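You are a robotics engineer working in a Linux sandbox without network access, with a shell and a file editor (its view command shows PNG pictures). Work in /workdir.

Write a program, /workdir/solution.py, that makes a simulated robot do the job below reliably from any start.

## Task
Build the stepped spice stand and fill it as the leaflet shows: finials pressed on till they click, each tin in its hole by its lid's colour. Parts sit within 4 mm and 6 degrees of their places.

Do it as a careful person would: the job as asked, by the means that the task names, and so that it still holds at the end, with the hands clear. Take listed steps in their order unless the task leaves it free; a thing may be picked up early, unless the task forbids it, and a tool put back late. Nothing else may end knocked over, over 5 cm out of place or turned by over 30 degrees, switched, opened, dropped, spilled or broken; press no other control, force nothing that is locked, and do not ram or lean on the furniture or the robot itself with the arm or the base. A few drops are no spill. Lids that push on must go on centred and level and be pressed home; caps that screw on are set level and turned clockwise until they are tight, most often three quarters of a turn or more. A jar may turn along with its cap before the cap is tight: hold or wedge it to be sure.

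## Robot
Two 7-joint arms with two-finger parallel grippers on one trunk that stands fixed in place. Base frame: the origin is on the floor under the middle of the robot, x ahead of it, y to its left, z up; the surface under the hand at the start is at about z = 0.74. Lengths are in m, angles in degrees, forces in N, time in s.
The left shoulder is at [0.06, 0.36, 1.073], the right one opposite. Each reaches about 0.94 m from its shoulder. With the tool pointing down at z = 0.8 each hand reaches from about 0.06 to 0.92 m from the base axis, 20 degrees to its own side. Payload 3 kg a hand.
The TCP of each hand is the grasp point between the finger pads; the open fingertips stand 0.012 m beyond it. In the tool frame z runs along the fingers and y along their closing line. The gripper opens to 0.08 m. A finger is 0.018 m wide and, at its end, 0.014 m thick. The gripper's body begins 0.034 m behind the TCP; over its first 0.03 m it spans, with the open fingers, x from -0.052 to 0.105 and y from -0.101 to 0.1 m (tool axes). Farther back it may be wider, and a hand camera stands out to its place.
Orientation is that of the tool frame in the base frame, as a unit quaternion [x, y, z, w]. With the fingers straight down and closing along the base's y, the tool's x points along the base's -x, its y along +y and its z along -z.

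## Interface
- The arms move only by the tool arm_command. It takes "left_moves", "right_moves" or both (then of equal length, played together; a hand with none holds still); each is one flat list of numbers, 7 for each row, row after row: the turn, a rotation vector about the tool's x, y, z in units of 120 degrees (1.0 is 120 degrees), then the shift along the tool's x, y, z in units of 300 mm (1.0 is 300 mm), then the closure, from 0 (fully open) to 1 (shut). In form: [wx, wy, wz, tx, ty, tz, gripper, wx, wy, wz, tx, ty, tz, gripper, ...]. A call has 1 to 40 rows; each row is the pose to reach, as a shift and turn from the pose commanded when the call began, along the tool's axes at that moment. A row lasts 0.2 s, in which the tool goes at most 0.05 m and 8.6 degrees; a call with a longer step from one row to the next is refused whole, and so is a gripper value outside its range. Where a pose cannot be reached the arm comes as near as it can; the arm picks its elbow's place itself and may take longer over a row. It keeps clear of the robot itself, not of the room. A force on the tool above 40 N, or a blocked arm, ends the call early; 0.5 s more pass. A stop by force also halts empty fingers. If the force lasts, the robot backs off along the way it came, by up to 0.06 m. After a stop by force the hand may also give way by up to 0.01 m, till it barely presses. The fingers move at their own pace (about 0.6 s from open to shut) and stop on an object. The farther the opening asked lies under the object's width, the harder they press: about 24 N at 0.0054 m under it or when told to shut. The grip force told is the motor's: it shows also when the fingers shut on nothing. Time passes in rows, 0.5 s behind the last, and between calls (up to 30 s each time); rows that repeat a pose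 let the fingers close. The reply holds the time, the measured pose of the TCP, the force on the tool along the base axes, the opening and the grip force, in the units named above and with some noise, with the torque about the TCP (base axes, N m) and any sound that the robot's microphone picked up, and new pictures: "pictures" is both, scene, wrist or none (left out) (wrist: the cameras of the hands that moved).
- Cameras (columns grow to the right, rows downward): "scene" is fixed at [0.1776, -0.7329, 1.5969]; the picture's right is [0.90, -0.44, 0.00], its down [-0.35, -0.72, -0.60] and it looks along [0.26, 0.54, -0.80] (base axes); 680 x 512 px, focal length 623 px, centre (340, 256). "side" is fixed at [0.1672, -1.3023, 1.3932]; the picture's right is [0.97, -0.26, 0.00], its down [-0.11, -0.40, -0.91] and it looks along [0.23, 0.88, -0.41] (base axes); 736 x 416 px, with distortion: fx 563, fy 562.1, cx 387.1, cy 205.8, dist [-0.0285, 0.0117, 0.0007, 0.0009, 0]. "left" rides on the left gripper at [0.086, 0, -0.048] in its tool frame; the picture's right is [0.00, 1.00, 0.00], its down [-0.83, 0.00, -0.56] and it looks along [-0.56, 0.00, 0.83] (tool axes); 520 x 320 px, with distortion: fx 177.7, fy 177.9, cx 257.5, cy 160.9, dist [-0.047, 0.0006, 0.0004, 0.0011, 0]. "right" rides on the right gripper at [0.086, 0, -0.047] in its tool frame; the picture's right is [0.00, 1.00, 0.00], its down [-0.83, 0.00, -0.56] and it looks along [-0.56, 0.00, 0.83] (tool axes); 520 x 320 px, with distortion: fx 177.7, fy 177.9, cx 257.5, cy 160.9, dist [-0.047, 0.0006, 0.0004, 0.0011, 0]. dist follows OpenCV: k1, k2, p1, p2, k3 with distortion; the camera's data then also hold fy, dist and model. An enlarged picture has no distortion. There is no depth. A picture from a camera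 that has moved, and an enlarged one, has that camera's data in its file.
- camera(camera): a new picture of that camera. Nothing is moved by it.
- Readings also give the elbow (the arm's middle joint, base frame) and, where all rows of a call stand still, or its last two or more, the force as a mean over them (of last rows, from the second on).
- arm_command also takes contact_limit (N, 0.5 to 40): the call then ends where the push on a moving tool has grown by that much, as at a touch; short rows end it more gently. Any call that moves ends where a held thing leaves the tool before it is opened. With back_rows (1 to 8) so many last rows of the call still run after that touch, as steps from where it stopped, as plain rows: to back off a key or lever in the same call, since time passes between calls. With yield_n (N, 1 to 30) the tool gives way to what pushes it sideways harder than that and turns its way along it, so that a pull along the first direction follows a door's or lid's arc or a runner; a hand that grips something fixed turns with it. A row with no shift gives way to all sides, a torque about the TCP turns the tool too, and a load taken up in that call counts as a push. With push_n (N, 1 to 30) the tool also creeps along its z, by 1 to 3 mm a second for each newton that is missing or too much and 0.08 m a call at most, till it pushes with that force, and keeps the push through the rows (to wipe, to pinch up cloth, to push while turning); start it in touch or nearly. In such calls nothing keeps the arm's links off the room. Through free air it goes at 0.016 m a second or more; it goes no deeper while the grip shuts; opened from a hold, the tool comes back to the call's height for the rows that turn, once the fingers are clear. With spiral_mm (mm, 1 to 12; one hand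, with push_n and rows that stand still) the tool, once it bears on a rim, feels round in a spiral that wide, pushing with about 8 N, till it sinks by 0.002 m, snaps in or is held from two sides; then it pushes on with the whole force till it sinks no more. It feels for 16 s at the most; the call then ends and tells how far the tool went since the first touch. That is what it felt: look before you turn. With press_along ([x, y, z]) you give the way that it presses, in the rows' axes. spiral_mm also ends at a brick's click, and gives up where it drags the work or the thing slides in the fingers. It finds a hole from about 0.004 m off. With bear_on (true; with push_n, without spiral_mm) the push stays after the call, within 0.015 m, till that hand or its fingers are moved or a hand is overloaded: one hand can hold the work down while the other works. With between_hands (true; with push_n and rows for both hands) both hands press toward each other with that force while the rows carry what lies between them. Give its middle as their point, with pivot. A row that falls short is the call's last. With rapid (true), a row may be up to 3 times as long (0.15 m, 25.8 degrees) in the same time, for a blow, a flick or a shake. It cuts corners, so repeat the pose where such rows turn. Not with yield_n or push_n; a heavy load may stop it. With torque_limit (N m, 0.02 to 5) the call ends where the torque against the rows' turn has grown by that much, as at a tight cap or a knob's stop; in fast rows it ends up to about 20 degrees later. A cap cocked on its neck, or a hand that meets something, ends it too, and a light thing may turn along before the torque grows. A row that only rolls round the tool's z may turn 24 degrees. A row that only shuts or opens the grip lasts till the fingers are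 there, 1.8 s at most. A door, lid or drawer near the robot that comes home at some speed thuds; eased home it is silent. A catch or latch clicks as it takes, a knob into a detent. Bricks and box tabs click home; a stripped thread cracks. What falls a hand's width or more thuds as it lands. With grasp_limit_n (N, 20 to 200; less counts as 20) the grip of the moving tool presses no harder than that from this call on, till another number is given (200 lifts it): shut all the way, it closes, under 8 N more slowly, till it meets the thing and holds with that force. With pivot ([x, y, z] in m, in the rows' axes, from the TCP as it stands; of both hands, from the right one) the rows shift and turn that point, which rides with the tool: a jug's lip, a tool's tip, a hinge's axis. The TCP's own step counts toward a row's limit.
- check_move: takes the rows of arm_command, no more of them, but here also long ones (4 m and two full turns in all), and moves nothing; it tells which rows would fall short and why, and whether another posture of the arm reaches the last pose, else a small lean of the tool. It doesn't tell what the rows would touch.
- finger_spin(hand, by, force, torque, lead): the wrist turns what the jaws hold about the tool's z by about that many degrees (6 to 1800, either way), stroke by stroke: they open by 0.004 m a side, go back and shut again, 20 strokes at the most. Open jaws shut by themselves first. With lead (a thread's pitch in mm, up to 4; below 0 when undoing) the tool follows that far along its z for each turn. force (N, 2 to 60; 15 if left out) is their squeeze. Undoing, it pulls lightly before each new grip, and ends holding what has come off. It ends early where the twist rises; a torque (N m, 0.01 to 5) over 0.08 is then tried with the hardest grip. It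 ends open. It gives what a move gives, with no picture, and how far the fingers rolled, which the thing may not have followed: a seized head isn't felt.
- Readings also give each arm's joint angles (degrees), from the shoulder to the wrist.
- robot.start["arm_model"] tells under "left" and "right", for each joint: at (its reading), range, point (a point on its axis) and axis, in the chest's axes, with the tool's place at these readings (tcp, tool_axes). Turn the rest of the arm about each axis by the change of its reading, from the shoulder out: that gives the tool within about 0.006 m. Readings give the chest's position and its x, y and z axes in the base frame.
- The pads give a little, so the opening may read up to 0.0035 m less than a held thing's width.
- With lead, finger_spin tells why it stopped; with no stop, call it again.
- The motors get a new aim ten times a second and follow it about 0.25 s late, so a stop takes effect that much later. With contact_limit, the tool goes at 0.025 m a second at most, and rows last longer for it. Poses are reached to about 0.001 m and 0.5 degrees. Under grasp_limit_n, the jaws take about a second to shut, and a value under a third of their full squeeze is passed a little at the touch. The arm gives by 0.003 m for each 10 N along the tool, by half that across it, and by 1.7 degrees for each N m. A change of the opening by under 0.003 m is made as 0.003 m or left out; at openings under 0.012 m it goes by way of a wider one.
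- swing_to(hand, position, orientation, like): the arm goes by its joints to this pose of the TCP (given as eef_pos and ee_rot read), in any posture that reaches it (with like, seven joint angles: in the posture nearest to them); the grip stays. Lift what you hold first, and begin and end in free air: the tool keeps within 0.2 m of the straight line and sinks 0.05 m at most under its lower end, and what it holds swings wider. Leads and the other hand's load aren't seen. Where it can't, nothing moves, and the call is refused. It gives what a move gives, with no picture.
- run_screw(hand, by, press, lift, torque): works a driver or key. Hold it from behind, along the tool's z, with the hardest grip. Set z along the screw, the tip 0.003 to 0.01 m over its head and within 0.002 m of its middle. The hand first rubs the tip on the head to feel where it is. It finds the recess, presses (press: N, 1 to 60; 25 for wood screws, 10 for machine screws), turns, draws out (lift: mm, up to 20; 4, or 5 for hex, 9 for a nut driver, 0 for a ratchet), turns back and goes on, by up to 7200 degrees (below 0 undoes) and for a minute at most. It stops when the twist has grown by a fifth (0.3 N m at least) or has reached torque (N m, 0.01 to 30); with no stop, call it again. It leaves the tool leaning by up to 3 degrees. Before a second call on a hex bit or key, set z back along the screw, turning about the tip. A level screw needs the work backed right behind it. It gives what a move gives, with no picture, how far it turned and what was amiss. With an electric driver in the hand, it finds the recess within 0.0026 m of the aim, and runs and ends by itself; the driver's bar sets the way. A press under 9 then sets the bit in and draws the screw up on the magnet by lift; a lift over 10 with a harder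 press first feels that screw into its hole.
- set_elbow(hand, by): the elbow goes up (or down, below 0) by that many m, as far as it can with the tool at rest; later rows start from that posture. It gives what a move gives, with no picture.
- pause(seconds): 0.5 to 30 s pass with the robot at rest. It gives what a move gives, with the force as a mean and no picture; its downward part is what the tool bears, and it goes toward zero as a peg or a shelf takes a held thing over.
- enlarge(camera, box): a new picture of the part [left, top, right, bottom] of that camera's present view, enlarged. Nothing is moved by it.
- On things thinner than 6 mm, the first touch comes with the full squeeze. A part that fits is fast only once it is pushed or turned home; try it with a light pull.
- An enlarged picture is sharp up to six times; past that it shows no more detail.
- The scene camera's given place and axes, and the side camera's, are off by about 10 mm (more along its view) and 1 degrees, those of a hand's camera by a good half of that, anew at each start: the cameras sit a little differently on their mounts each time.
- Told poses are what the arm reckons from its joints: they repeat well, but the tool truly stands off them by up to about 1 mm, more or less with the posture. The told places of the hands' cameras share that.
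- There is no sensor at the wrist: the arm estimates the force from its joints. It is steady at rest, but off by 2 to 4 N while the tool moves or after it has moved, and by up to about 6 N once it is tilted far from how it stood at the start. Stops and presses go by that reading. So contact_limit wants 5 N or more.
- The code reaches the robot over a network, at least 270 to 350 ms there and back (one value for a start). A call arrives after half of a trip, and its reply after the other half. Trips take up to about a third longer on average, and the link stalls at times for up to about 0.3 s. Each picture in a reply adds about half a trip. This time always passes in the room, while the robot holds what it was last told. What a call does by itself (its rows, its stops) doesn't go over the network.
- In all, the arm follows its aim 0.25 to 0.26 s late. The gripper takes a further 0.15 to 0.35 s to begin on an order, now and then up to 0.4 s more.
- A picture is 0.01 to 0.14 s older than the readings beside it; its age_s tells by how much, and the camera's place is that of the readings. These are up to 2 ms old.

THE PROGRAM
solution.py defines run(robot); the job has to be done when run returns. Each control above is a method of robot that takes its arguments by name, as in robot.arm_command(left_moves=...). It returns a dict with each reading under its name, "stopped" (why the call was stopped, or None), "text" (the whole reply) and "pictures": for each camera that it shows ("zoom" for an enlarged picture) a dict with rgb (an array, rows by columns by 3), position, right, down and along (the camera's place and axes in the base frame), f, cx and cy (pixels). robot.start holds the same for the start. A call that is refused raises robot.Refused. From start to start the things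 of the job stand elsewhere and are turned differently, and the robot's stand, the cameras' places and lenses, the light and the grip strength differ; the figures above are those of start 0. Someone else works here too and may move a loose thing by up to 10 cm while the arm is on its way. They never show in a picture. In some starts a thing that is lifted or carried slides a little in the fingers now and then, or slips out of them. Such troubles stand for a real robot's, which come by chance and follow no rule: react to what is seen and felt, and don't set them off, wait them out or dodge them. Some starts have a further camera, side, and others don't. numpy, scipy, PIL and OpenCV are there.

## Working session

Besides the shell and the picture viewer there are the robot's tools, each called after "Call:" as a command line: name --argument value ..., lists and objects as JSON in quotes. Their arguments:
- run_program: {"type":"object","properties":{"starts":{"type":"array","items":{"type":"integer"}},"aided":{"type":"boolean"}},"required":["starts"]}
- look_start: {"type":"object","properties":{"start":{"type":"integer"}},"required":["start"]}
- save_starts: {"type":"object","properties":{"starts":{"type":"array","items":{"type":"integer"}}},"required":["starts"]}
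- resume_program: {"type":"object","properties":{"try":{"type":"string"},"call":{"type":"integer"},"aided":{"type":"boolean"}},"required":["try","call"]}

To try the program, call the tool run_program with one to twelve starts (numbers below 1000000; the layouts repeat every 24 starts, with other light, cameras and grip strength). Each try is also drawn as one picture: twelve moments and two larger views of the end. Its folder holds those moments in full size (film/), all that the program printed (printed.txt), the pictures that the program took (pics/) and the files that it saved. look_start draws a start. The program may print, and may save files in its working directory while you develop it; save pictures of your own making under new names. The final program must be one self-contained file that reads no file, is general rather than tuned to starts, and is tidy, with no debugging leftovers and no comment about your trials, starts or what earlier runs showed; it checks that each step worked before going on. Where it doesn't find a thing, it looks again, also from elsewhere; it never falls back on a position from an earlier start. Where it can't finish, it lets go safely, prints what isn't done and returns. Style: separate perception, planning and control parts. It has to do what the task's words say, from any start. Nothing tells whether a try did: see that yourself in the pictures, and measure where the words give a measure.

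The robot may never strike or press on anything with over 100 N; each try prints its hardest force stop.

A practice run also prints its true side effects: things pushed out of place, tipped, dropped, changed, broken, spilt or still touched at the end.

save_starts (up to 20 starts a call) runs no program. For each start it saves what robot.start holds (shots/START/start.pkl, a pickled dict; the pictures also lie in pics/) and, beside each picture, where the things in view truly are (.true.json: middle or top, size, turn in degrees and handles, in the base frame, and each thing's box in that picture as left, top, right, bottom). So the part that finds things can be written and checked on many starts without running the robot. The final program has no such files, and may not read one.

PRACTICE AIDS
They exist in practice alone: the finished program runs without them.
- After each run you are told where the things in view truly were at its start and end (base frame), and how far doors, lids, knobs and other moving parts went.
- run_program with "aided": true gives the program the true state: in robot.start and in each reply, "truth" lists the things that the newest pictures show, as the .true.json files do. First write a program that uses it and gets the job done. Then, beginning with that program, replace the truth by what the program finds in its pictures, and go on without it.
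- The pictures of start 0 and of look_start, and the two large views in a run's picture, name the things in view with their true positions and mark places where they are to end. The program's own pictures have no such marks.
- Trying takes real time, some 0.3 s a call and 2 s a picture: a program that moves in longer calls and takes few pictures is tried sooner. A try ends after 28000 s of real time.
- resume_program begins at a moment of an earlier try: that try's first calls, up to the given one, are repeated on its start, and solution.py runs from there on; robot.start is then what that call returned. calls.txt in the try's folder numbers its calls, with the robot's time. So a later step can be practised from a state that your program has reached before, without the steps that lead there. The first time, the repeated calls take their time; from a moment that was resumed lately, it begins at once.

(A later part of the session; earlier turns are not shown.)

```bash
cd /workdir/dev/src; wc -l *; cat 60_job.py
```

```text
   108 00_geometry.py
   270 10_models.py
   210 20_vision.py
   412 30_search.py
   440 40_planning.py
   188 50_control.py
   480 60_job.py
  2108 total


# ======================================================================================
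# The job
# ======================================================================================

def patch(middle, half_x, half_y, height=0.0):
    """Points that span a piece of the table."""
    return np.asarray(middle) + np.array(list(product((-half_x, 0, half_x), (-half_y, 0, half_y), (0, height))))


def close_ups(things, margin):
    """Sets of points for pictures of things of one shape: one set or, if they are long, one for each end."""
    shape = things[0].shape
    low, high = shape.low - margin, shape.high + margin
    spans = [(low[1], -0.04), (0.04, high[1])] if high[1] > 0.1 else [(low[1], high[1])]
    boxes = [list(product((low[0], high[0]), span, (low[2], high[2]))) for span in spans]
    return [np.vstack([transform(thing.pose, box) for thing in things]) for box in boxes]


class Job:
    ATTEMPTS = 8

    def __init__(self, robot):
        self.scene, self.seats = Scene(), []
        self.hands = {name: Hand(robot, name) for name in ("right", "left")}
        self.arms = [hand.arm for hand in self.hands.values()]
        self.out, self.tried, self.lost = set(self.hands), [], 0

    @property
    def plinth(self):
        return self.scene.stand[0]

    # ---------------------------------------------------------------- moving

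    def hand_for(self, point):
        """The hand on a point's side; near the middle, the one that is at work."""
        return max(self.hands.values(),
                   key=lambda hand: bool(hand.load) + hand.arm.side * point[1] + 0.2 * (hand.name in self.out))

    def call_out(self, hand):
        """Let a hand have the table to itself."""
        for other in self.hands.values():
            if other is not hand:
                self.park(other)
        self.out.add(hand.name)

    def go(self, hand, pose):
        """Take a hand to a pose, clear of all known things and with the other hand out of the way."""
        self.call_out(hand)
        self.move(hand, pose)

    def move(self, hand, pose):
        apart = [hand.load.thing] if hand.load else []
        opening = max(hand.opening, hand.FULL_OPENING * (1 - hand.closure))
        hand.travel(Clearance(self.scene, *apart).route(hand.arm, hand.pose, pose, opening, hand.load))

    def park(self, hand):
        if hand.name in self.out:
            self.move(hand, hand.arm.parked)
            self.out.remove(hand.name)

    def look_from(self, hand, camera, heading, tilt, *patches):
        self.go(hand, hand.stance_to_see(np.asarray(camera), heading, tilt))
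        return [hand.look(points) for points in patches]

    # ---------------------------------------------------------------- looking round

    def find_plinth(self):
        hand = self.hands["right"]
        for x, y in ((0.42, -0.12), (0.5, 0.1), (0.5, -0.3), (0.32, 0.0)):
            middle = np.array([x + 0.1, y, MAT_Z])
            views = self.look_from(hand, (x, y, 1.22), 0, 18, patch(middle, 0.28, 0.42))
            self.scene.find(PLINTH, TopView(views, middle[:2], (0.28, 0.35)), blur=6 * MM)
            if self.scene.things:
                self.scene.stand = self.scene.things[:1]
                return views
        raise Trouble("no plinth in sight")

    def circle_plinth(self, hand):
        """Views of the plinth from all round and from far to the hand's side, to calibrate its camera by."""
        middle, side, views = place_of(self.plinth.pose), hand.arm.side, []
        for heading, tilt, slant in ((20, 10, 15), (-50, 28, 0), (-110, 0, 28), (-170, 22, 8)):
            camera = middle + 0.29 * (UP - np.tan(np.radians(slant)) * turn(z=side * heading)[:3, 0])
            views += self.look_from(hand, camera, side * heading, tilt, patch(middle + (0.02, 0, 0), 0.1, 0.17, 0.02))
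        for y in (0.15, 0.37):
            patches = [patch(middle + (x, side * (0.1 + y / 2), 0), 0.14, 0.22, 0.08) for x in (-0.02, 0.2)]
            views += self.look_from(hand, middle + (0.02, side * y, 0.38), 0, 18, *patches)
        return views

    def calibrate(self, hand, views, spread):
        """Find the camera's true mount and its colour cast, and which way round the plinth stands."""
        fit([Group([self.plinth], spread)], views, [], 12 * MM, hand.eye)
        _, plinth = self.scene.weigh(self.plinth, views, MM)
        self.plinth.pose = plinth.pose
        if credit(self.plinth, views, []) < LIKELY:
            raise Trouble(f"the {hand.name} camera doesn't show the plinth clearly")
        hand.eye.cast = colour_cast(self.plinth, views)

    def survey(self):
        """Find all things, calibrate both cameras and read the leaflet."""
        scene, right, left = self.scene, self.hands["right"], self.hands["left"]
        views = self.find_plinth()
        views += self.circle_plinth(right)
        self.calibrate(right, views, (15, 15, 0.3, 0.05, 0.05, 3))
        self.read_order(right)
        views += self.circle_plinth(left)
        self.calibrate(left, [view for view in views if view.eye is left.eye], (0.5, 0.5, 0.1, 0.05, 0.05, 0.3))
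        middle, half = self.plinth.middle[:2] + (0.08, -0.04), (0.3, 0.56)
        scene.mat = find_mat(views, middle, half)
        high = [view for view in views if place_of(view.pose)[2] > 1.1]
        top = TopView(high, middle, half, scene.loose(LEAFLET))
        self.find_missing(high, top)
        for hand in self.hands.values():
            groups = [Group([thing], scene.looseness(thing)) for thing in scene.things]
            fit(groups, [view for view in views if view.eye is hand.eye], [], 1.5 * MM, hand.eye)
        scene.review(top)
        self.find_missing(high, top)

    def read_order(self, hand):
        """Find the leaflet behind the plinth and take the places of the tins from it."""
        middle, views = place_of(self.plinth.pose), []
        for y in (-0.16, -0.03, -0.3, 0.12):
            behind = patch(middle + (0.35, y, 0), 0.07, 0.24, 0.08)
            views += self.look_from(hand, middle + (0.12, y, 0.36), 0, 8, behind)
            if len(views) > 1:
                self.scene.find(LEAFLET, TopView(views, middle[:2] + (0.35, -0.1), (0.12, 0.42)))
            for leaflet in self.scene.loose(LEAFLET):
                if colours := read_leaflet(leaflet, views):
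                    self.seats = stand_seats(colours)
                    return
        raise Trouble("the leaflet can't be read")

    def find_missing(self, views, top):
        for shape in self.scene.KIT:
            self.scene.find(shape, top)
        self.scene.name_tins(views)

    def inspect(self, spot):
        """Look at the things round a point from three sides, and bring the scene up to date there."""
        hand, middle, views = self.hand_for(spot), np.array([*spot[:2], MAT_Z]), []
        for x, y in ((-0.1, -0.09), (0.02, 0.0), (-0.1, 0.09)):
            views += self.look_from(hand, middle + (x, y, 0.38), 0, 18, patch(middle, 0.17, 0.2, 0.06))
        top = TopView(views, middle[:2], (0.19, 0.22), [hand.load.thing] if hand.load else [])
        self.scene.review(top)
        for seat in self.seats:  # a tin that has fallen into a hole shows too little to be found otherwise
            if seat.shape is TIN and seat.guided:
                self.scene.find_at(Thing(TIN, seat.goal(self.plinth)), views)
        self.find_missing(views, top)
        return views

    def search(self, near):
        """Look round a point, and then all over the table while more parts are missing than count as lost."""
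        self.inspect(near)
        zones = [place_of(self.plinth.pose) + (x, y, 0) for x in (-0.03, 0.22) for y in (-0.5, -0.24, 0.02, 0.28, 0.5)]
        for zone in sorted(zones, key=lambda zone: norm(zone[:2] - near[:2])):
            if self.scene.missing_parts() > self.lost:
                self.inspect(zone)
        self.lost = self.scene.missing_parts()

    # ---------------------------------------------------------------- handling

    def take(self, plan):
        """Look at a thing from close by, and grip it."""
        hand, thing, grip = self.hands[plan.arm.name], plan.thing, plan.grip
        self.tried.append((plan.arm, grip))
        back = max(0.0, thing.corners[:, 2].max() - plan.take[2, 3]) + 30 * MM
        hand.closure = 1 - grip.wide / hand.FULL_OPENING
        self.go(hand, backed_off(plan.take, thing, back))
        held_as, place = inverse(thing.pose) @ plan.take, thing.middle
        views = [hand.look(points) for points in close_ups([thing], 22 * MM)]
        if self.scene.settle(thing, views, 3 * MM) < LIKELY:
            self.scene.things.remove(thing)
            raise Trouble(f"the {thing.name} isn't where it was", place)
        if thing.shape is TIN and not self.scene.confirm_colour(thing, views):
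            raise Trouble(f"the tin has a {thing.colour} lid", place)
        tool = shift(*thing.middle - place) @ plan.take if grip in PINCHES else thing.pose @ held_as
        if hand.creep([backed_off(tool, thing, back - 8 * MM), tool], 5 * MM, 10)["stopped"]:
            if pose_gap(hand.pose, tool)[0] > 4 * MM:
                if grip.leans:
                    plan.arm.shunned.append(plan.take)
                raise Trouble(f"the fingers met something on their way to the {thing.name}", place)
            tool = hand.pose
        if not hand.grip(Load(thing, inverse(tool) @ thing.pose, grip.width, thing.pose)):
            hand.set_opening(grip.wide)
            raise Trouble(f"the fingers missed the {thing.name}", place)
        return hand

    def sight(self, hand, seat, blur):
        """Measure in the same pictures how the hand holds its part and where the stand is."""
        thing, scene = hand.load.thing, self.scene
        guides = [guide.thing for guide, _ in seat.guides]
        goal = Thing(thing.shape, nearest_alike(seat.goal(self.plinth), thing.shape, thing.pose))
        views = [hand.look(points) for points in close_ups([thing, goal], 20 * MM)]
        if scene.fit_held(thing, views[-1].tool, views, blur) < 0.45:
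            raise Trouble(f"the {thing.name} isn't in the fingers as it was", thing.middle)
        hand.load.pose = inverse(views[-1].tool) @ thing.pose
        fit([Group(scene.stand, (2, 2, 0.3, 0.05, 0.05, 0.5))], views, scene.things, blur)
        if guides:
            fit([Group([guide], (0.5, 0.5, 0.1, 0.2, 0.2, 0.2)) for guide in guides], views, scene.things, 0.7 * MM)
        support, count = edge_support(scene.stand, views, scene.things)
        if support < FAINT and count > 30:
            raise Trouble("the stand isn't where it was", self.plinth.middle)

    def insert(self, hand, seat, leave):
        """Line the held part up over its place and lower it home, feeling for the hole if it misses."""
        def tool_at(height):
            goal = nearest_alike(seat.goal(self.plinth), seat.shape, leave @ hand.load.pose)
            return shift(z=height) @ goal @ inverse(hand.load.pose)

        def height():
            return hand.load.thing.pose[2, 3] - seat.goal(self.plinth)[2, 3]

        rest = (leave @ hand.load.pose)[2, 3] - seat.goal(self.plinth)[2, 3]
        rest = rest if rest > 1.5 * MM and seat.fall else 0.0
        overview = 90 * MM if seat.shape is RISER else seat.entry + 25 * MM
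        self.go(hand, tool_at(overview))
        for _ in range(3):
            self.sight(hand, seat, 3 * MM)
            hand.travel([tool_at(seat.entry + 5 * MM)], 15 * MM)
            self.sight(hand, seat, MM)
            end = tool_at(rest or -5 * MM)
            hand.creep([tool_at(seat.entry + 2 * MM), end], 2.5 * MM, 7)
            if height() > rest + 4 * MM:
                hand.feel_in()
                if rest + 4 * MM < height() < seat.entry - 3 * MM:
                    hand.creep([shift(z=end[2, 3] - hand.pose[2, 3]) @ hand.pose], 2.5 * MM, 10)
            if height() < rest + 4 * MM:
                return
            hand.travel([shift(z=overview - height()) @ hand.pose], 15 * MM)
        raise Trouble(f"the {seat.name} doesn't go into its place", hand.load.thing.middle)

    def press(self, hand, finial):
        """Press a finial that stands on its pin with the shut fingertips, till it clicks."""
        hand.closure = 1.0
        tips = shift(z=FINIAL_HEIGHT * MM + FINGERTIPS) @ FINGERS_DOWN
        _, touch = best_stance(Clearance(self.scene, finial), hand.arm, frame(place_of(finial.pose)), FINIAL, tips, 0.0)
        for force in (20, 30):
            self.go(hand, shift(z=12 * MM) @ touch)
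            hand.set_opening(0.0)
            hand.creep([shift(z=-22 * MM) @ touch], 1.5 * MM, force)
            if hand.clicked:
                break
        hand.closure = 0.7
        hand.travel([shift(z=20 * MM) @ touch], 15 * MM)

    def set_down(self, hand, leave):
        """Lower the held thing till it stands, let go of it, and check that it stays."""
        self.go(hand, shift(z=20 * MM) @ leave)
        hand.creep([shift(z=-10 * MM) @ leave], 2.5 * MM, 7)
        load = self.let_go(hand)
        views = [hand.look(points) for points in close_ups([load.thing], 22 * MM)]
        if self.scene.settle(load.thing, views, 3 * MM) < LIKELY and hand.carried_off(load):
            raise Trouble(f"the {load.thing.name} came along on a finger", load.thing.middle)

    def let_go(self, hand):
        """Open the fingers a little and lift them clear. Returns what they held."""
        load, hand.load = hand.load, None
        hand.set_opening(load.width + 2 * RELEASE_GAP)
        rise = max(0.0, load.thing.corners[:, 2].max() - hand.pose[2, 3]) + 35 * MM
        clear = backed_off(hand.aim.pose, load.thing, rise)
        if load.clung:  # strip it off the finger, against what it stands on
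            hand.creep([shift(z=-16 * MM) @ hand.aim.pose], 2 * MM, min(14 + 7 * load.clung, 32))
        hand.travel([clear], 15 * MM)
        return load

    def tip_over(self, plan):
        """Set a thing down at a slant, and look how it has come to rest."""
        self.set_down(self.take(plan), plan.leave)
        self.search(place_of(plan.leave))

    def roll(self, plan):
        """Roll a thing under the shut fingertips, and look where it has come to rest."""
        hand = self.hands[plan.arm.name]
        hand.closure = 1.0
        self.go(hand, shift(z=20 * MM) @ plan.take)
        hand.set_opening(0.0)
        hand.creep([shift(z=-8 * MM) @ plan.take], 1.5 * MM, 5)
        third = shift(*place_of(plan.leave - plan.take)[:2] / 3)
        for _ in range(3):
            hand.bear_down(hand.arm.way(hand.aim.pose, third @ hand.aim.pose, 1.2 * MM, 2), 5)
        hand.travel([shift(z=40 * MM) @ hand.pose], 10 * MM)
        self.search(plan.thing.middle)

    def seated(self, hand, seat, thing):
        """Check from above that a part sits in its place."""
        scene = self.scene
        thing.pose = nearest_alike(seat.goal(self.plinth), seat.shape, thing.pose)
        views = [hand.look(points) for points in close_ups([thing], 22 * MM)]
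        groups = [Group(scene.stand, (1, 1, 0.3, 0.05, 0.05, 0.3)), Group([thing], SNUG)]
        fit(groups, views, scene.things, 1.5 * MM)
        return credit(thing, views, scene.things) > 0.45 and seat.holds(thing, self.plinth)

    # ---------------------------------------------------------------- the steps

    def qualms(self, arm, grip):
        """What speaks against an arm and a grip: that the arm is parked, or that they were tried for this seat."""
        parked = arm.name not in self.out
        return parked + sum(0.3 + 0.4 * (used is grip) for by, used in self.tried if by is arm)

    def planner(self, thing):
        return Planner(self.scene, self.arms, thing, self.qualms)

    def rehearse(self, plan):
        """Have the robot check a plan's moves. If they would fall short, the arm shuns the stance that is to blame."""
        hand, corners = self.hands[plan.arm.name], []
        self.call_out(hand)
        for stance in (plan.take, plan.leave):
            corners += [shift(z=rise * MM) @ stance for rise in (80, 0, 80)]
            if not hand.reaches(corners + [hand.arm.at_ease]):
                hand.arm.shunned.append(stance)
                return False
        return True

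    def best_plan(self, things, kind):
        """The best plan of a kind for any of the things, among those that the arms can carry out."""
        planners = [self.planner(thing) for thing in things]
        for _ in range(10):
            plan = cheapest(map(kind, planners))
            if plan is None or self.rehearse(plan):
                return plan
        return None

    def candidates(self, seat):
        return list(filter(seat.suits, self.scene.loose(seat.shape)))

    def next_to_move(self, seat):
        """The parts that suit a seat or, before them, one that has fallen into it, onto them or onto the stand."""
        candidates, goal = self.candidates(seat), Thing(seat.shape, seat.goal(self.plinth))
        fallen = [thing for thing in self.scene.loose(*self.scene.PARTS)
                  if any(map(thing.lies_over, [goal, *candidates] + [self.plinth] * seat.suits(thing)))]
        return sorted(fallen, key=seat.suits)[:1] or candidates

    def rearrange(self, things):
        """Make one of some like things easier to take: move, tip or roll it, or move a tin that hems it in."""
        seat = next(seat for seat in self.seats if seat.suits(things[0]) and seat.thing is None)
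        if plan := self.best_plan(things, Planner.topple):
            self.tip_over(plan)
        elif plan := self.best_plan(things, lambda planner: planner.detour(seat)):
            self.set_down(self.take(plan), plan.leave)
        elif plan := self.best_plan(things, Planner.pinch):
            self.tip_over(plan)
        elif plan := self.best_plan(things, Planner.roll):
            self.roll(plan)
        elif plan := self.best_plan(self.tins_hemming(things[0]), Planner.aside):
            self.unseat(plan.thing)
            self.set_down(self.take(plan), plan.leave)
        else:
            raise Trouble(f"no way to take the {things[0].name}", things[0].middle)

    def tins_hemming(self, thing):
        return list(filter(self.planner(thing).hemmed_in_by, [tin for tin in self.scene.things if tin.shape is TIN]))

    def unseat(self, thing):
        """Count a thing as loose again."""
        for seat in self.seats:
            if seat.thing is thing:
                seat.thing = None
                self.scene.stand.remove(thing)

    def plan_for(self, seat):
        """A transfer of a loose part straight to its seat; if there is none yet, things are rearranged first."""
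        for _ in range(4):
            if things := self.next_to_move(seat):
                if seat.suits(things[0]) and (plan := self.best_plan(things, lambda planner: planner.to_seat(seat))):
                    return plan
                self.rearrange(things)
        raise Trouble(f"no way to bring the {seat.name} to its place", self.plinth.middle)

    def carry_to(self, seat):
        """Bring a loose part to its seat. Returns the hand and the part."""
        plan = self.plan_for(seat)
        hand = self.take(plan)
        hand.clicked = False
        for _ in range(4):
            self.insert(hand, seat, plan.leave)
            load = self.let_go(hand)
            if self.seated(hand, seat, plan.thing):
                return hand, plan.thing
            if not hand.carried_off(load):
                break
        raise Trouble(f"the {seat.name} doesn't sit in its place", plan.thing.middle)

    def bring(self, seat):
        there = [thing for thing in self.candidates(seat) if seat.holds(thing, self.plinth)]
        hand, thing = (self.hand_for(there[0].middle), there[0]) if there else self.carry_to(seat)
        if seat.shape is FINIAL and (there or not hand.clicked):
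            self.press(hand, thing)
            if not self.seated(hand, seat, thing):
                raise Trouble(f"the {seat.name} came off its pin", thing.middle)
            if not hand.clicked:
                print(f"{seat.name}: pressed hard, but no click was heard")
        seat.thing = thing
        self.scene.stand.append(thing)

    def put_away(self, hand):
        """Set the held thing on a free spot or, if there is none, where it was taken from."""
        load, planner = hand.load, self.planner(hand.load.thing)
        hold, opening = inverse(load.pose), load.width + 2 * RELEASE_GAP
        stances = (best_stance(planner.clearance, hand.arm, spot, load.thing.shape, hold, opening)
                   for spot in planner.free_spots(0))
        self.set_down(hand, next((tool for cost, tool in stances if cost < np.inf), load.origin @ hold))

    def empty_hands(self):
        """Put away what a hand still holds, and forget where a thing is that has slipped out."""
        for hand in self.hands.values():
            if hand.load and hand.opening < hand.load.width - 6 * MM:
                self.scene.things.remove(hand.load.thing)
                hand.load = None
            if hand.load:
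                self.put_away(hand)

    def fill(self, seat):
        """Bring a part to its seat; after any trouble, empty the hands, look round and begin again."""
        self.tried, place = [], None
        for arm in self.arms:
            arm.shunned.clear()
        for _ in range(self.ATTEMPTS):
            try:
                self.empty_hands()
                if place is not None:
                    self.search(place)
                if not self.candidates(seat):
                    self.lost = 0
                    self.search(self.plinth.middle)
                if self.candidates(seat):
                    self.bring(seat)
                return
            except Trouble as trouble:
                print(f"{seat.name}: {trouble}")
                place = trouble.place

    def check_tins(self):
        """Look at the stand once more, and count the seats as empty that don't show their tins."""
        scene, views = self.scene, self.inspect(self.plinth.middle)
        for seat in self.seats:
            if seat.shape is TIN and (tin := seat.thing):
                if scene.settle(tin, views, 1.5 * MM) < FAINT or not seat.holds(tin, self.plinth):
                    print(f"{seat.name}: not seen in its hole")
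                    self.unseat(tin)
                    scene.things.remove(tin)

    def build(self):
        """Take the steps in the leaflet's order. Only a part that carries others ends the job if it fails."""
        self.survey()
        if self.scene.missing_parts():
            self.search(self.plinth.middle + (0.05, 0.3, 0))
        for _ in range(3):
            for seat in self.seats:
                if seat.thing is None:
                    self.fill(seat)
                if seat.thing is None and seat.shape not in (FINIAL, TIN):
                    return
            self.check_tins()
            if all(seat.thing for seat in self.seats):
                return

    def withdraw(self):
        """Let go of everything and take both hands away from the stand."""
        for _ in range(self.ATTEMPTS):
            try:
                self.empty_hands()
                for hand in self.hands.values():
                    self.park(hand)
                return
            except Trouble as trouble:
                print(f"while withdrawing: {trouble}")

    def run(self):
        try:
            self.build()
        except Trouble as trouble:
            print(f"giving up: {trouble}")
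        self.withdraw()
        undone = [seat.name for seat in self.seats if seat.thing is None] if self.seats else ["the whole stand"]
        print("not done: " + ", ".join(undone) if undone else "the stand is built and filled")


def run(robot):
    Job(robot).run()
```

```bash
cd /workdir/dev/src; cat 40_planning.py
```

```text
# ======================================================================================
# Planning: the stand's places, grips, clearance and routes
# ======================================================================================

@dataclass(eq=False)
class Seat:
    """A part's place in the stand.

    entry: how far above that place the part meets its guide; fall: how far above it the part may be let go;
    guides: the seats whose parts guide it, each with the point where; thing: the part, once it sits there.
    """
    name: str
    shape: Shape
    point: tuple
    entry: float
    fall: float = 0.0
    guides: tuple = ()
    colour: str = ""
    thing: Thing = None

    @property
    def pose(self):
        return frame(np.array(self.point) * MM)

    @property
    def guided(self):
        return bool(self.guides) and all(seat.thing for seat, _ in self.guides)

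    def goal(self, plinth):
        """Where the part has to go, by the poses in which its guides truly stand."""
        if not self.guided:
            return plinth.pose @ self.pose
        planned = np.array([point for _, point in self.guides]) * MM
        found = np.array([transform(inverse(plinth.pose) @ seat.facing(plinth) @ inverse(seat.pose), point)
                          for (seat, _), point in zip(self.guides, planned)])
        skew = wrap(bearing(found[-1] - found[0]) - bearing(planned[-1] - planned[0]))
        return plinth.pose @ self.pose @ shift(*(found - planned).mean(axis=0)[:2]) @ turn(z=skew)

    def suits(self, thing):
        return thing.shape is self.shape and thing.colour == self.colour

    def holds(self, thing, plinth):
        """Whether a part sits here. A tin may seem farther off, as it is either in its hole or far from it."""
        goal = self.goal(plinth)
        distance, angle = pose_gap(nearest_alike(thing.pose, self.shape, goal), goal)
        return distance < (6 if self.shape is TIN else 3) * MM and angle < 4

    def facing(self, plinth):
        """The seated part's pose, of all that look alike the one that faces as the plinth does."""
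        return nearest_alike(self.thing.pose, self.shape, plinth.pose)


def nearest_alike(pose, shape, model):
    """`pose`, turned about its own z as near to `model` as the shape's symmetry allows."""
    twist = heading_of(inverse(pose) @ model)
    return pose @ turn(z=twist - wrap(twist, shape.period) if shape.period else twist)


def stand_seats(colours):
    """All places in the leaflet's order; `colours` are the lids' of the back row and then of the front row."""
    ends = {"left": SLOT_Y, "right": -SLOT_Y}
    rows = {"front": (-ROW_X, SLOT_FLOOR + LOW_STEP), "back": (ROW_X, SLOT_FLOOR + HIGH_STEP)}
    floors = {"front": PLINTH_TOP, "back": PLINTH_TOP + RISER_HEIGHT}
    slot_depth, pin_left = (PLINTH_TOP - SLOT_FLOOR) * MM, (SIDE_PIN - RAIL_HEIGHT) * MM
    sides = {end: Seat(f"{end} side", SIDE, (0, y, SLOT_FLOOR), slot_depth) for end, y in ends.items()}
    riser = Seat("riser", RISER, (ROW_X, 0, PLINTH_TOP), RISER_PIN * MM)
    rails, finials, tins = {}, [], []
    for row, (x, z) in rows.items():
        pins = {end: (sides[end], (x, y, z + SIDE_PIN)) for end, y in ends.items()}
        rails[row] = Seat(f"{row} rail", RAIL, (x, 0, z), SIDE_PIN * MM, 6 * MM, tuple(pins.values()))
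        finials += [Seat(f"{row} {end} finial", FINIAL, (x, y, z + RAIL_HEIGHT), pin_left, guides=(pins[end],))
                    for end, y in ends.items()]
    for (row, y), colour in zip(product(("back", "front"), HOLE_YS), colours):
        x, z = rows[row]
        hole, depth = (rails[row], (x, y, z + RAIL_HEIGHT)), (z + RAIL_HEIGHT - floors[row]) * MM
        tins.append(Seat(f"{colour} tin", TIN, (x, y, floors[row]), depth, 12 * MM, (hole,), colour))
    return [*sides.values(), riser, *rails.values(), *finials, *tins]


@dataclass(eq=False)
class Grip:
    """The tool's pose in a thing's frame, the width between the pads, and how wide they open to come and go."""
    pose: np.ndarray
    width: float
    wide: float
    cost: float

    @property
    def leans(self):
        return lean_of(self.pose @ FINGERS_DOWN) > 1

    @classmethod
    def at(cls, point, heading, width, gap, cost=0.0, tilt=0.0, roll=0.0):
        pose = frame(np.array(point) * MM) @ turn(x=roll) @ tool_pose((0, 0, 0), heading, tilt)
        return cls(pose, width * MM, (width + 2 * gap) * MM, cost)


BOTH = (1, -1)
GRIPS = {
    SIDE: [
        # from above, by the high step's faces or by its ends
        Grip.at((12, 0, 66), 0, 16, 6), Grip.at((12, 0, 66), 180, 16, 6, 1),
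        *(Grip.at((31, 0, 66), 90 * way, 62, 6, 3) for way in BOTH),
        # at a slant, to stand it up when it lies
        *(Grip.at((31, -10 * way, 58), 90 * way, 62, 6, 2, -45) for way in BOTH),
        # across the high or the low step, to shift it as it lies
        *(Grip.at((31, -6 * way, 54), 90 * way * flip, 62, 6, 2, -90 * flip) for way in BOTH for flip in BOTH),
        *(Grip.at((x, -6 * way, 21), heading, 42, 6, 3, 0, 90 * way)
          for x in (-13, -49) for way in BOTH for heading in (0, 180)),
    ],
    RISER: [
        # across its middle or, when it has fallen, wherever there is room
        Grip.at((0, 0, 23), 90, 56, 7),
        *(Grip.at((0, y, 29), 90, 56, 6, 2 + abs(y) / 15, tilt)
          for y in (-60, -30, 0, 30, 60) for tilt in (-35, -10, 10, 35)),
    ],
    # through two of its holes
    RAIL: [Grip.at((0, y, 14.2), 0, 66, 6, abs(y) / 25) for y in (0, -51, 51)],
    FINIAL: [
        # by its ball: from above, at a slant, or as it lies
        Grip.at((0, 0, FINIAL_BALL + 3), 0, 18.9, 6), Grip.at((-6.5, 0, FINIAL_BALL + 3), 0, 18.9, 6, 2, -45),
        *(Grip.at((0, 0, FINIAL_BALL + 4), 0, 18.9, 6, 3, tilt) for tilt in (-25, 30)),
        *(Grip.at((-4 * flip, 0, FINIAL_BALL), 0, 18.9, 5, 2, -90 * flip) for flip in BOTH),
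    ],
    TIN: [
        # from above, at a slant to stand it up, or as it lies
        *(Grip.at((0, 0, z), 0, 36.6, 6, cost) for z, cost in ((64, 0), (70, 0.3), (77, 0.8))),
        *(Grip.at((x, 0, 65), 0, 36.6, 6, 2 - x / 9, -45) for x in (0, -9)),
        *(Grip.at((-6.5 * flip, 0, z), 0, 36.6, 5, 2 + abs(z - 40) / 30, -90 * flip)
          for z in (40, 14, 66, 4, 76) for flip in BOTH),
    ],
}
TOPPLING_GRIPS = [Grip.at((-22, y, RISER_HEIGHT / 2), 0, RISER_HEIGHT, 6, abs(y) / 30, -90, 90 * way)
                  for y in (0, -50, 50, -100, 100) for way in BOTH]
PINCHES = [Grip.at((tilt / 8 + 3 * np.sign(tilt), 0, 15.5), 0, 22, 9, 0, tilt) for tilt in (-18, 5, 20, 33, 42)]
RELEASE_GAP, ROLL_STROKE = 3 * MM, 32 * MM


class Arm:
    """What one arm can reach, and how its wrist winds on the way. It keeps away from the poses in `shunned`."""

    def __init__(self, name, chest):
        side = 1 if name == "left" else -1
        self.name, self.side, self.shoulder = name, side, np.array(chest) + (0.06, 0.36 * side, 0)
        self.at_ease, self.parked = tool_pose((0.45, 0.3 * side, 1.14), 0), tool_pose((0.36, 0.56 * side, 1.08), 0)
        self.shunned = []

    def stretch(self, pose):
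        """How far the wrist stands from the shoulder."""
        wrist = place_of(pose) - WRIST_BACK * pose[:3, 2] - self.shoulder
        along = wrist @ pose[:3, 2]
        return np.hypot(np.sqrt(wrist @ wrist - along ** 2) - WRIST_ASIDE, along)

    def forearm(self, pose):
        """The forearm's end as it lies if the elbow stands straight up; the true one may be some 3 cm off."""
        fingers = pose[:3, 2]
        behind = place_of(pose) - WRIST_BACK * fingers - self.shoulder
        back = -unit(behind * (1, 1, 0))
        for _ in range(3):
            wrist = behind + WRIST_ASIDE * unit(back - (back @ fingers) * fingers)
            span = norm(wrist)
            corner = (FOREARM_LENGTH ** 2 + span ** 2 - UPPER_ARM_LENGTH ** 2) / (2 * FOREARM_LENGTH * span)
            slope = np.arccos(np.clip(corner, -1, 1)) - np.arcsin(wrist[2] / span) + np.radians(FOREARM_KINK)
            back = np.sin(slope) * UP - np.cos(slope) * unit(wrist * (1, 1, 0))
        axis = self.side * unit(np.cross(back, fingers))
        return Thing(FOREARM, frame(self.shoulder + wrist, np.column_stack([back, np.cross(axis, back), axis])))

    def winding(self, pose):
        """How far the last joint stands from the middle of its range."""
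        return wrap(heading_of(pose @ FINGERS_DOWN) - bearing(place_of(pose) - self.shoulder) + 45 * self.side)

    def effort(self, pose):
        """How awkward a pose is; infinite if it is out of reach. A leaning wrist takes over some of the winding."""
        lean = angle_between(pose[:3, 2], -UP)
        if lean > 52 or any(np.less(pose_gap(pose, other), (0.04, 25)).all() for other in self.shunned):
            return np.inf
        winding, far, near = abs(self.winding(pose)), self.stretch(pose), self.stretch(shift(z=45 * MM) @ pose)
        if far > 0.70 or near < 0.18 or winding > 140 + 0.6 * lean:
            return np.inf
        return (winding / 130) ** 2 + max(0.0, far - 0.66, 0.217 - near) / 0.02 + 8 * abs(pose[2, 1])

    def way(self, start, end, stride, twist):
        """Poses from start to end in steps no longer than these, never through the stop of the last joint."""
        def numbers(pose):
            heading = self.winding(pose) + bearing(place_of(pose) - self.shoulder) - 45 * self.side
            return np.r_[place_of(pose), turn_vector(swing(UP, -pose[:3, 2]))[:2], heading]

        a, b = numbers(start), numbers(end)
        lean = np.radians(max(norm(a[3:5]), norm(b[3:5])))
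        angle = norm((b - a)[3:]) * np.sqrt(1 + np.sin(lean / 2))  # leaning and turning add up
        count = 1 + int(max(norm((b - a)[:3]) / stride, angle / twist))
        return [frame(n[:3]) @ turn(n[3], n[4]) @ turn(z=n[5]) @ FINGERS_DOWN for n in np.linspace(a, b, count + 1)[1:]]


class Clearance:
    """How far a hand, and what it carries, stays from the things and the ground."""

    SAG = 12 * MM  # room under a load, in case it slides in the fingers
    AMPLE = 80 * MM  # room round the forearm, whose place is known only roughly
    OVER_STAND = (0.1, 0.185)  # half the area in which a round thing, if it fell, would bounce off the stand

    def __init__(self, scene, *apart):
        clouds = (thing.surface for thing in scene.others(*apart))
        self.scene, self.clouds = scene, [(cloud, cloud.min(axis=0), cloud.max(axis=0)) for cloud in clouds]

    def from_things(self, body, within=13 * MM):
        corners = transform(body.pose, body.shape.box_corners)
        low, high = corners.min(axis=0) - within, corners.max(axis=0) + within
        clouds = [cloud[cloud[:, 2] > low[2]] for cloud, start, end in self.clouds
                  if (start < high).all() and (end > low).all()]
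        local = transform(inverse(body.pose), np.vstack([np.empty((0, 3))] + clouds))
        near = local[((local > body.shape.low - within) & (local < body.shape.high + within)).all(axis=1)]
        return body.shape.distance(near).min(initial=within)

    def from_ground(self, body):
        corners = transform(body.pose, body.shape.box_corners)
        on_mat = self.scene.inside_mat(corners) > -5 * MM if self.scene.mat else True
        return (corners[:, 2] - np.where(on_mat, MAT_Z, TABLE_Z)).min()

    def from_forearm(self, arm, tool):
        """Room round the forearm, up to what is ample. Only with a leaning hand does it come down among the things."""
        return self.from_things(arm.forearm(tool), self.AMPLE) if lean_of(tool @ FINGERS_DOWN) > 10 else self.AMPLE

    def cost(self, arm, tool, opening):
        """What speaks against the hand standing there; infinite if it can't."""
        hand, effort = gripper(tool, opening), arm.effort(tool)
        if effort == np.inf or self.from_ground(hand) < -MM or (gap := self.from_things(hand)) < 1.2 * MM:
            return np.inf
        room = self.from_forearm(arm, tool) / self.AMPLE
        return effort + 3 * max(0.0, 1 - gap / (8 * MM)) ** 2 + 6 * (1 - room) ** 2 if room > 0.5 else np.inf

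    def bypass(self, arm, start, end):
        """Stops on a way round the stand and at it from behind, if that keeps a load from over the stand for longer."""
        def risk(stops):
            above = (abs(np.linspace(stops[:-1], stops[1:], 30)) < self.OVER_STAND).all(axis=-1).mean(axis=0)
            return norm(np.diff(stops, axis=0)) @ (1 + 4 * above)

        plinth, straight = self.scene.stand[0].pose, arm.way(start, end, 15 * MM, 8)
        a, b = transform(inverse(plinth), [place_of(start), place_of(end)])[:, :2]
        x, y = np.add(self.OVER_STAND, 30 * MM)
        stops = np.array(min([a, b], [a, (x, b[1]), b], [a, (x, np.clip(a[1], -y, y)), (x, b[1]), b], key=risk))
        along, height = np.cumsum(norm(np.diff(stops, axis=0))), min(start[2, 3], end[2, 3])
        turns = [straight[int(len(straight) * done / along[-1])][:3, :3] for done in along[:len(stops) - 2]]
        poses = [frame((*transform(plinth, (*stop, 0))[:2], height), axes) for stop, axes in zip(stops[1:], turns)]
        return poses if all(arm.effort(shift(z=0.97 - height) @ pose) < 3 for pose in poses) else []

    def route(self, arm, start, end, opening, load=None):
        """Corners of a way from start to end: up, across at the lowest height that is free, and down."""
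        def blocked(tool):
            bodies = [gripper(tool, opening)]
            if load:
                bodies += [Thing(load.thing.shape, shift(z=-sag) @ tool @ load.pose) for sag in (0, self.SAG)]
            gap = min(min(self.from_things(body), self.from_ground(body)) for body in bodies)
            return gap < 12 * MM or self.from_forearm(arm, tool) < 0.7 * self.AMPLE

        stops = self.bypass(arm, start, end) if load and load.thing.shape.period == 0 else []
        if not stops and not any(map(blocked, [start] + arm.way(start, end, 15 * MM, 8))):
            return [end]
        height, corners = min(start[2, 3], end[2, 3]), []
        for leg in pairwise([start, *stops, end]):
            for pose in [leg[0]] + arm.way(*leg, 15 * MM, 8):
                while height < 1.12 and blocked(shift(z=height - pose[2, 3]) @ pose):
                    height += 6 * MM
            corners += [shift(z=max(0.0, height - pose[2, 3])) @ pose for pose in leg]
        return corners + [end]


def backed_off(tool, thing, distance):
    """The tool drawn back from a thing: square to its upper face or, if it is round, to the closing line."""
    axes = np.vstack([thing.pose[:3, :3].T, -thing.pose[:3, :3].T])
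    way = axes[np.argmax(axes[:, 2])] if thing.shape.period else unit(UP - tool[2, 1] * tool[:3, 1])
    return shift(*distance * way) @ tool


@cache
def alike_turns(shape):
    return [turn(z=angle) for angle in range(0, 360, shape.period or 15)]


def best_stance(clearance, arm, pose, shape, hold, opening, fall=0.0):
    """The cheapest tool pose, with its cost, that holds a thing as `hold` at `pose` or at most `fall` above it."""
    tools = [pose @ spin @ hold for spin in alike_turns(shape)]
    efforts, best = [arm.effort(tool) for tool in tools], (np.inf, tools[0])
    for k, rise in product(np.argsort(efforts), np.arange(0, fall + 0.1 * MM, 2 * MM)):
        if efforts[k] + rise / (5 * MM) < best[0] - 0.05:
            tool = shift(z=rise) @ tools[k]
            best = min(best, (clearance.cost(arm, tool, opening) + rise / (5 * MM), tool), key=lambda option: option[0])
    return best


@dataclass
class Transfer:
    """How an arm takes a thing, and where its tool stands to set it down."""
    cost: float
    arm: Arm
    thing: Thing
    grip: Grip
    take: np.ndarray
    leave: np.ndarray


def cheapest(plans):
    return min((plan for plan in plans if plan and plan.cost < np.inf), key=lambda plan: plan.cost, default=None)


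class Planner:
    """Plans for one loose thing; `qualms` tells what speaks against an arm and a grip."""

    def __init__(self, scene, arms, thing, qualms, *gone):
        self.scene, self.arms, self.thing, self.qualms = scene, arms, thing, qualms
        self.clearance, self.grips = Clearance(scene, thing, *gone), GRIPS[thing.shape]
        self.leaning = [grip for grip in self.grips if grip.leans]
        # Only a finial is seated by a leaning hand: it is too low to be stood up on the mat first.
        self.seating = [grip for grip in self.grips if thing.shape is FINIAL or not grip.leans]

    def take(self, arm, grip, pose):
        return best_stance(self.clearance, arm, pose, self.thing.shape, grip.pose, grip.wide)

    def leave(self, arm, grip, pose, fall=0.0):
        return best_stance(self.clearance, arm, pose, self.thing.shape, grip.pose, grip.width + 2 * RELEASE_GAP, fall)

    def transfer(self, goals, grips, fall=0.0):
        """The best way to bring the thing to one of the goals in one of the grips, or None."""
        best = None
        for arm, grip in product(self.arms, grips):
            base = grip.cost + self.qualms(arm, grip)
            if best is None or base < best.cost:
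                cost, take = self.take(arm, grip, self.thing.pose)
                for goal in goals:
                    so_far = base + cost + arm.stretch(take) + 3 * norm(place_of(goal) - place_of(self.thing.pose))
                    if so_far < (best.cost if best else np.inf):
                        more, leave = self.leave(arm, grip, goal, fall)
                        best = cheapest([best, Transfer(so_far + more, arm, self.thing, grip, take, leave)])
        return best

    def to_seat(self, seat):
        return self.transfer([seat.goal(self.scene.stand[0])], self.seating, seat.fall)

    def detour(self, seat):
        """The best way to a free spot from which the thing can go on: standing if may be, else lying the right way."""
        def able(grips, goals, fall=0.0):
            return [(arm, grip) for arm, grip in product(self.arms, grips)
                    if any(self.leave(arm, grip, goal, fall)[0] < np.inf for goal in goals)]

        def handy(rest, ways):
            spots = (spot for spot in self.free_spots(rest) if any(self.take(*way, spot)[0] < 5 for way in ways))
            return list(islice(spots, 25))

        onward = able(self.seating, [seat.goal(self.scene.stand[0])], seat.fall)
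        standing = handy(0, onward)
        if (plan := self.transfer(standing, self.grips)) or not self.leaning:
            return plan
        onward += able(self.leaning, standing)
        lying = [rest for rest, (pose, _) in enumerate(RESTS[seat.shape]) if abs(lean_of(pose) - 90) < 5]
        return self.transfer([spot for rest in lying for spot in handy(rest, onward)], self.leaning)

    def aside(self):
        """The best way to any free spot, upright."""
        return self.transfer(self.free_spots(0), self.seating)

    def hemmed_in_by(self, other):
        """Whether the thing could be gripped if another one near it weren't there."""
        if other is self.thing or other.distance(self.thing.surface).min() > 30 * MM:
            return False
        freed = Planner(self.scene, self.arms, self.thing, self.qualms, other)
        return any(freed.take(arm, grip, self.thing.pose)[0] < np.inf for arm, grip in product(self.arms, self.grips))

    def free_spots(self, rest):
        """Poses in which the thing could rest on the mat or the plinth: many near where it is, fewer farther off."""
        scene, shape, plinth, spots = self.scene, self.thing.shape, self.scene.stand[0], []
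        points = np.vstack([other.surface[::2] for other in scene.others(self.thing)])
        floors = [(scene.mat.pose, scene.mat.shape.high[:2])] if scene.mat else []
        floors.append((plinth.pose @ shift(z=PLINTH_TOP * MM), (0.075, 0.125)))
        for floor, half in floors:
            local = transform(inverse(floor), points)
            taken = KDTree(local[local[:, 2] > 4 * MM, :2])
            grid = np.array(list(product(*(spaced(-h, h, 20 * MM) for h in half))))
            for heading in range(0, 360, 45 if rest or shape.period else 360):
                pose = turn(z=heading) @ stencil(shape, rest)[0]
                feet = grid[:, None] + transform(pose, shape.surface[::1 + len(shape.surface) // 80])[:, :2]
                free = (abs(feet) < half).all(axis=(1, 2)) & (taken.query(feet)[0].min(axis=1) > 14 * MM)
                spots += [floor @ shift(x, y) @ pose for x, y in grid[free]]
        spots.sort(key=lambda spot: norm(place_of(spot) - self.thing.middle))
        ranks = {len(spots) * k ** 2 // 90 ** 2 for k in range(90)}
        return [spot for rank, spot in enumerate(spots) if rank in ranks]

    def topple(self):
        """The best way to tip the riser from its narrow side so far that it falls flat, if may be to the free side."""
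        def tipped(axis, angle):
            edge = thing.middle - RISER.high[0] * UP + RISER.middle[2] * np.cross(axis, UP)
            return Thing(RISER, about(edge, turn(*angle * axis)) @ thing.pose)

        thing = self.thing
        if thing.shape is not RISER or lean_of(thing.pose) < 75:
            return None
        axes = sorted(np.outer(BOTH, thing.pose[:3, 1]), key=lambda axis: -self.clearance.from_things(tipped(axis, 90)))
        return next(filter(None, (self.transfer([tipped(axis, 40).pose], TOPPLING_GRIPS) for axis in axes)), None)

    def pinch(self):
        """The best way to pinch a finial, however it lies, and to tip it over where there is room."""
        def room(spot):
            border = self.scene.inside_mat(place_of(spot))[0] if self.scene.mat else np.inf
            return min(self.clearance.from_things(Thing(FINIAL, spot), 70 * MM), border)

        thing, plans = self.thing, []
        if thing.shape is not FINIAL:
            return None
        under_ball = shift(*transform(thing.pose, FINIAL_BALL * MM * UP)[:2], thing.surface[:, 2].min())
        spots = sorted(self.free_spots(0), key=room, reverse=True)[:6]
        for arm in self.arms if spots else []:
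            more, leave = min((self.leave(arm, PINCHES[0], spot) for spot in spots), key=lambda option: option[0])
            for grip, spin in product(PINCHES, alike_turns(FINIAL)):
                take = under_ball @ spin @ grip.pose
                tipped = lean_of(leave @ inverse(take) @ thing.pose)
                cost = self.qualms(arm, grip) + self.clearance.cost(arm, take, grip.wide) + abs(tipped - 75) / 10
                plans.append(Transfer(cost + more, arm, thing, grip, take, leave))
        return cheapest(plans)

    def roll(self):
        """The best way to roll a lying round thing a little towards the free side, under the shut fingertips.

        If there is room, they begin with their edge behind its top: that way it also climbs onto the mat.
        """
        def room(way):
            return clearance.from_things(Thing(thing.shape, shift(*ROLL_STROKE * way) @ thing.pose), 0.12)

        thing, clearance, radius, plans = self.thing, self.clearance, self.thing.shape.high[0], []
        if thing.shape.period or lean_of(thing.pose) < 75 or thing.lies_over(self.scene.stand[0]):
            return None
        way = max(np.outer(BOTH, unit(np.cross(thing.pose[:3, 2], UP))), key=room)
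        for arm, heading, tilt in product(self.arms, range(0, 360, 15), range(-28, 29, 7)):
            top = tool_pose(thing.middle + radius * UP, heading, tilt) @ shift(z=-FINGERTIPS)
            end = shift(*ROLL_STROKE * way) @ top
            cost = clearance.cost(arm, end, 0.0) + abs(tilt) / 10 + abs(top[:3, 0] @ way)
            setback = 0.64 * radius + abs(way @ top[:3, :2]) @ (9 * MM, 15 * MM)
            for touch, more in ((shift(*-setback * way - 0.23 * radius * UP) @ top, 0), (top, 5)):
                plans.append(Transfer(cost + more + clearance.cost(arm, touch, 0.0), arm, thing, None, touch, end))
        return cheapest(plans)
```

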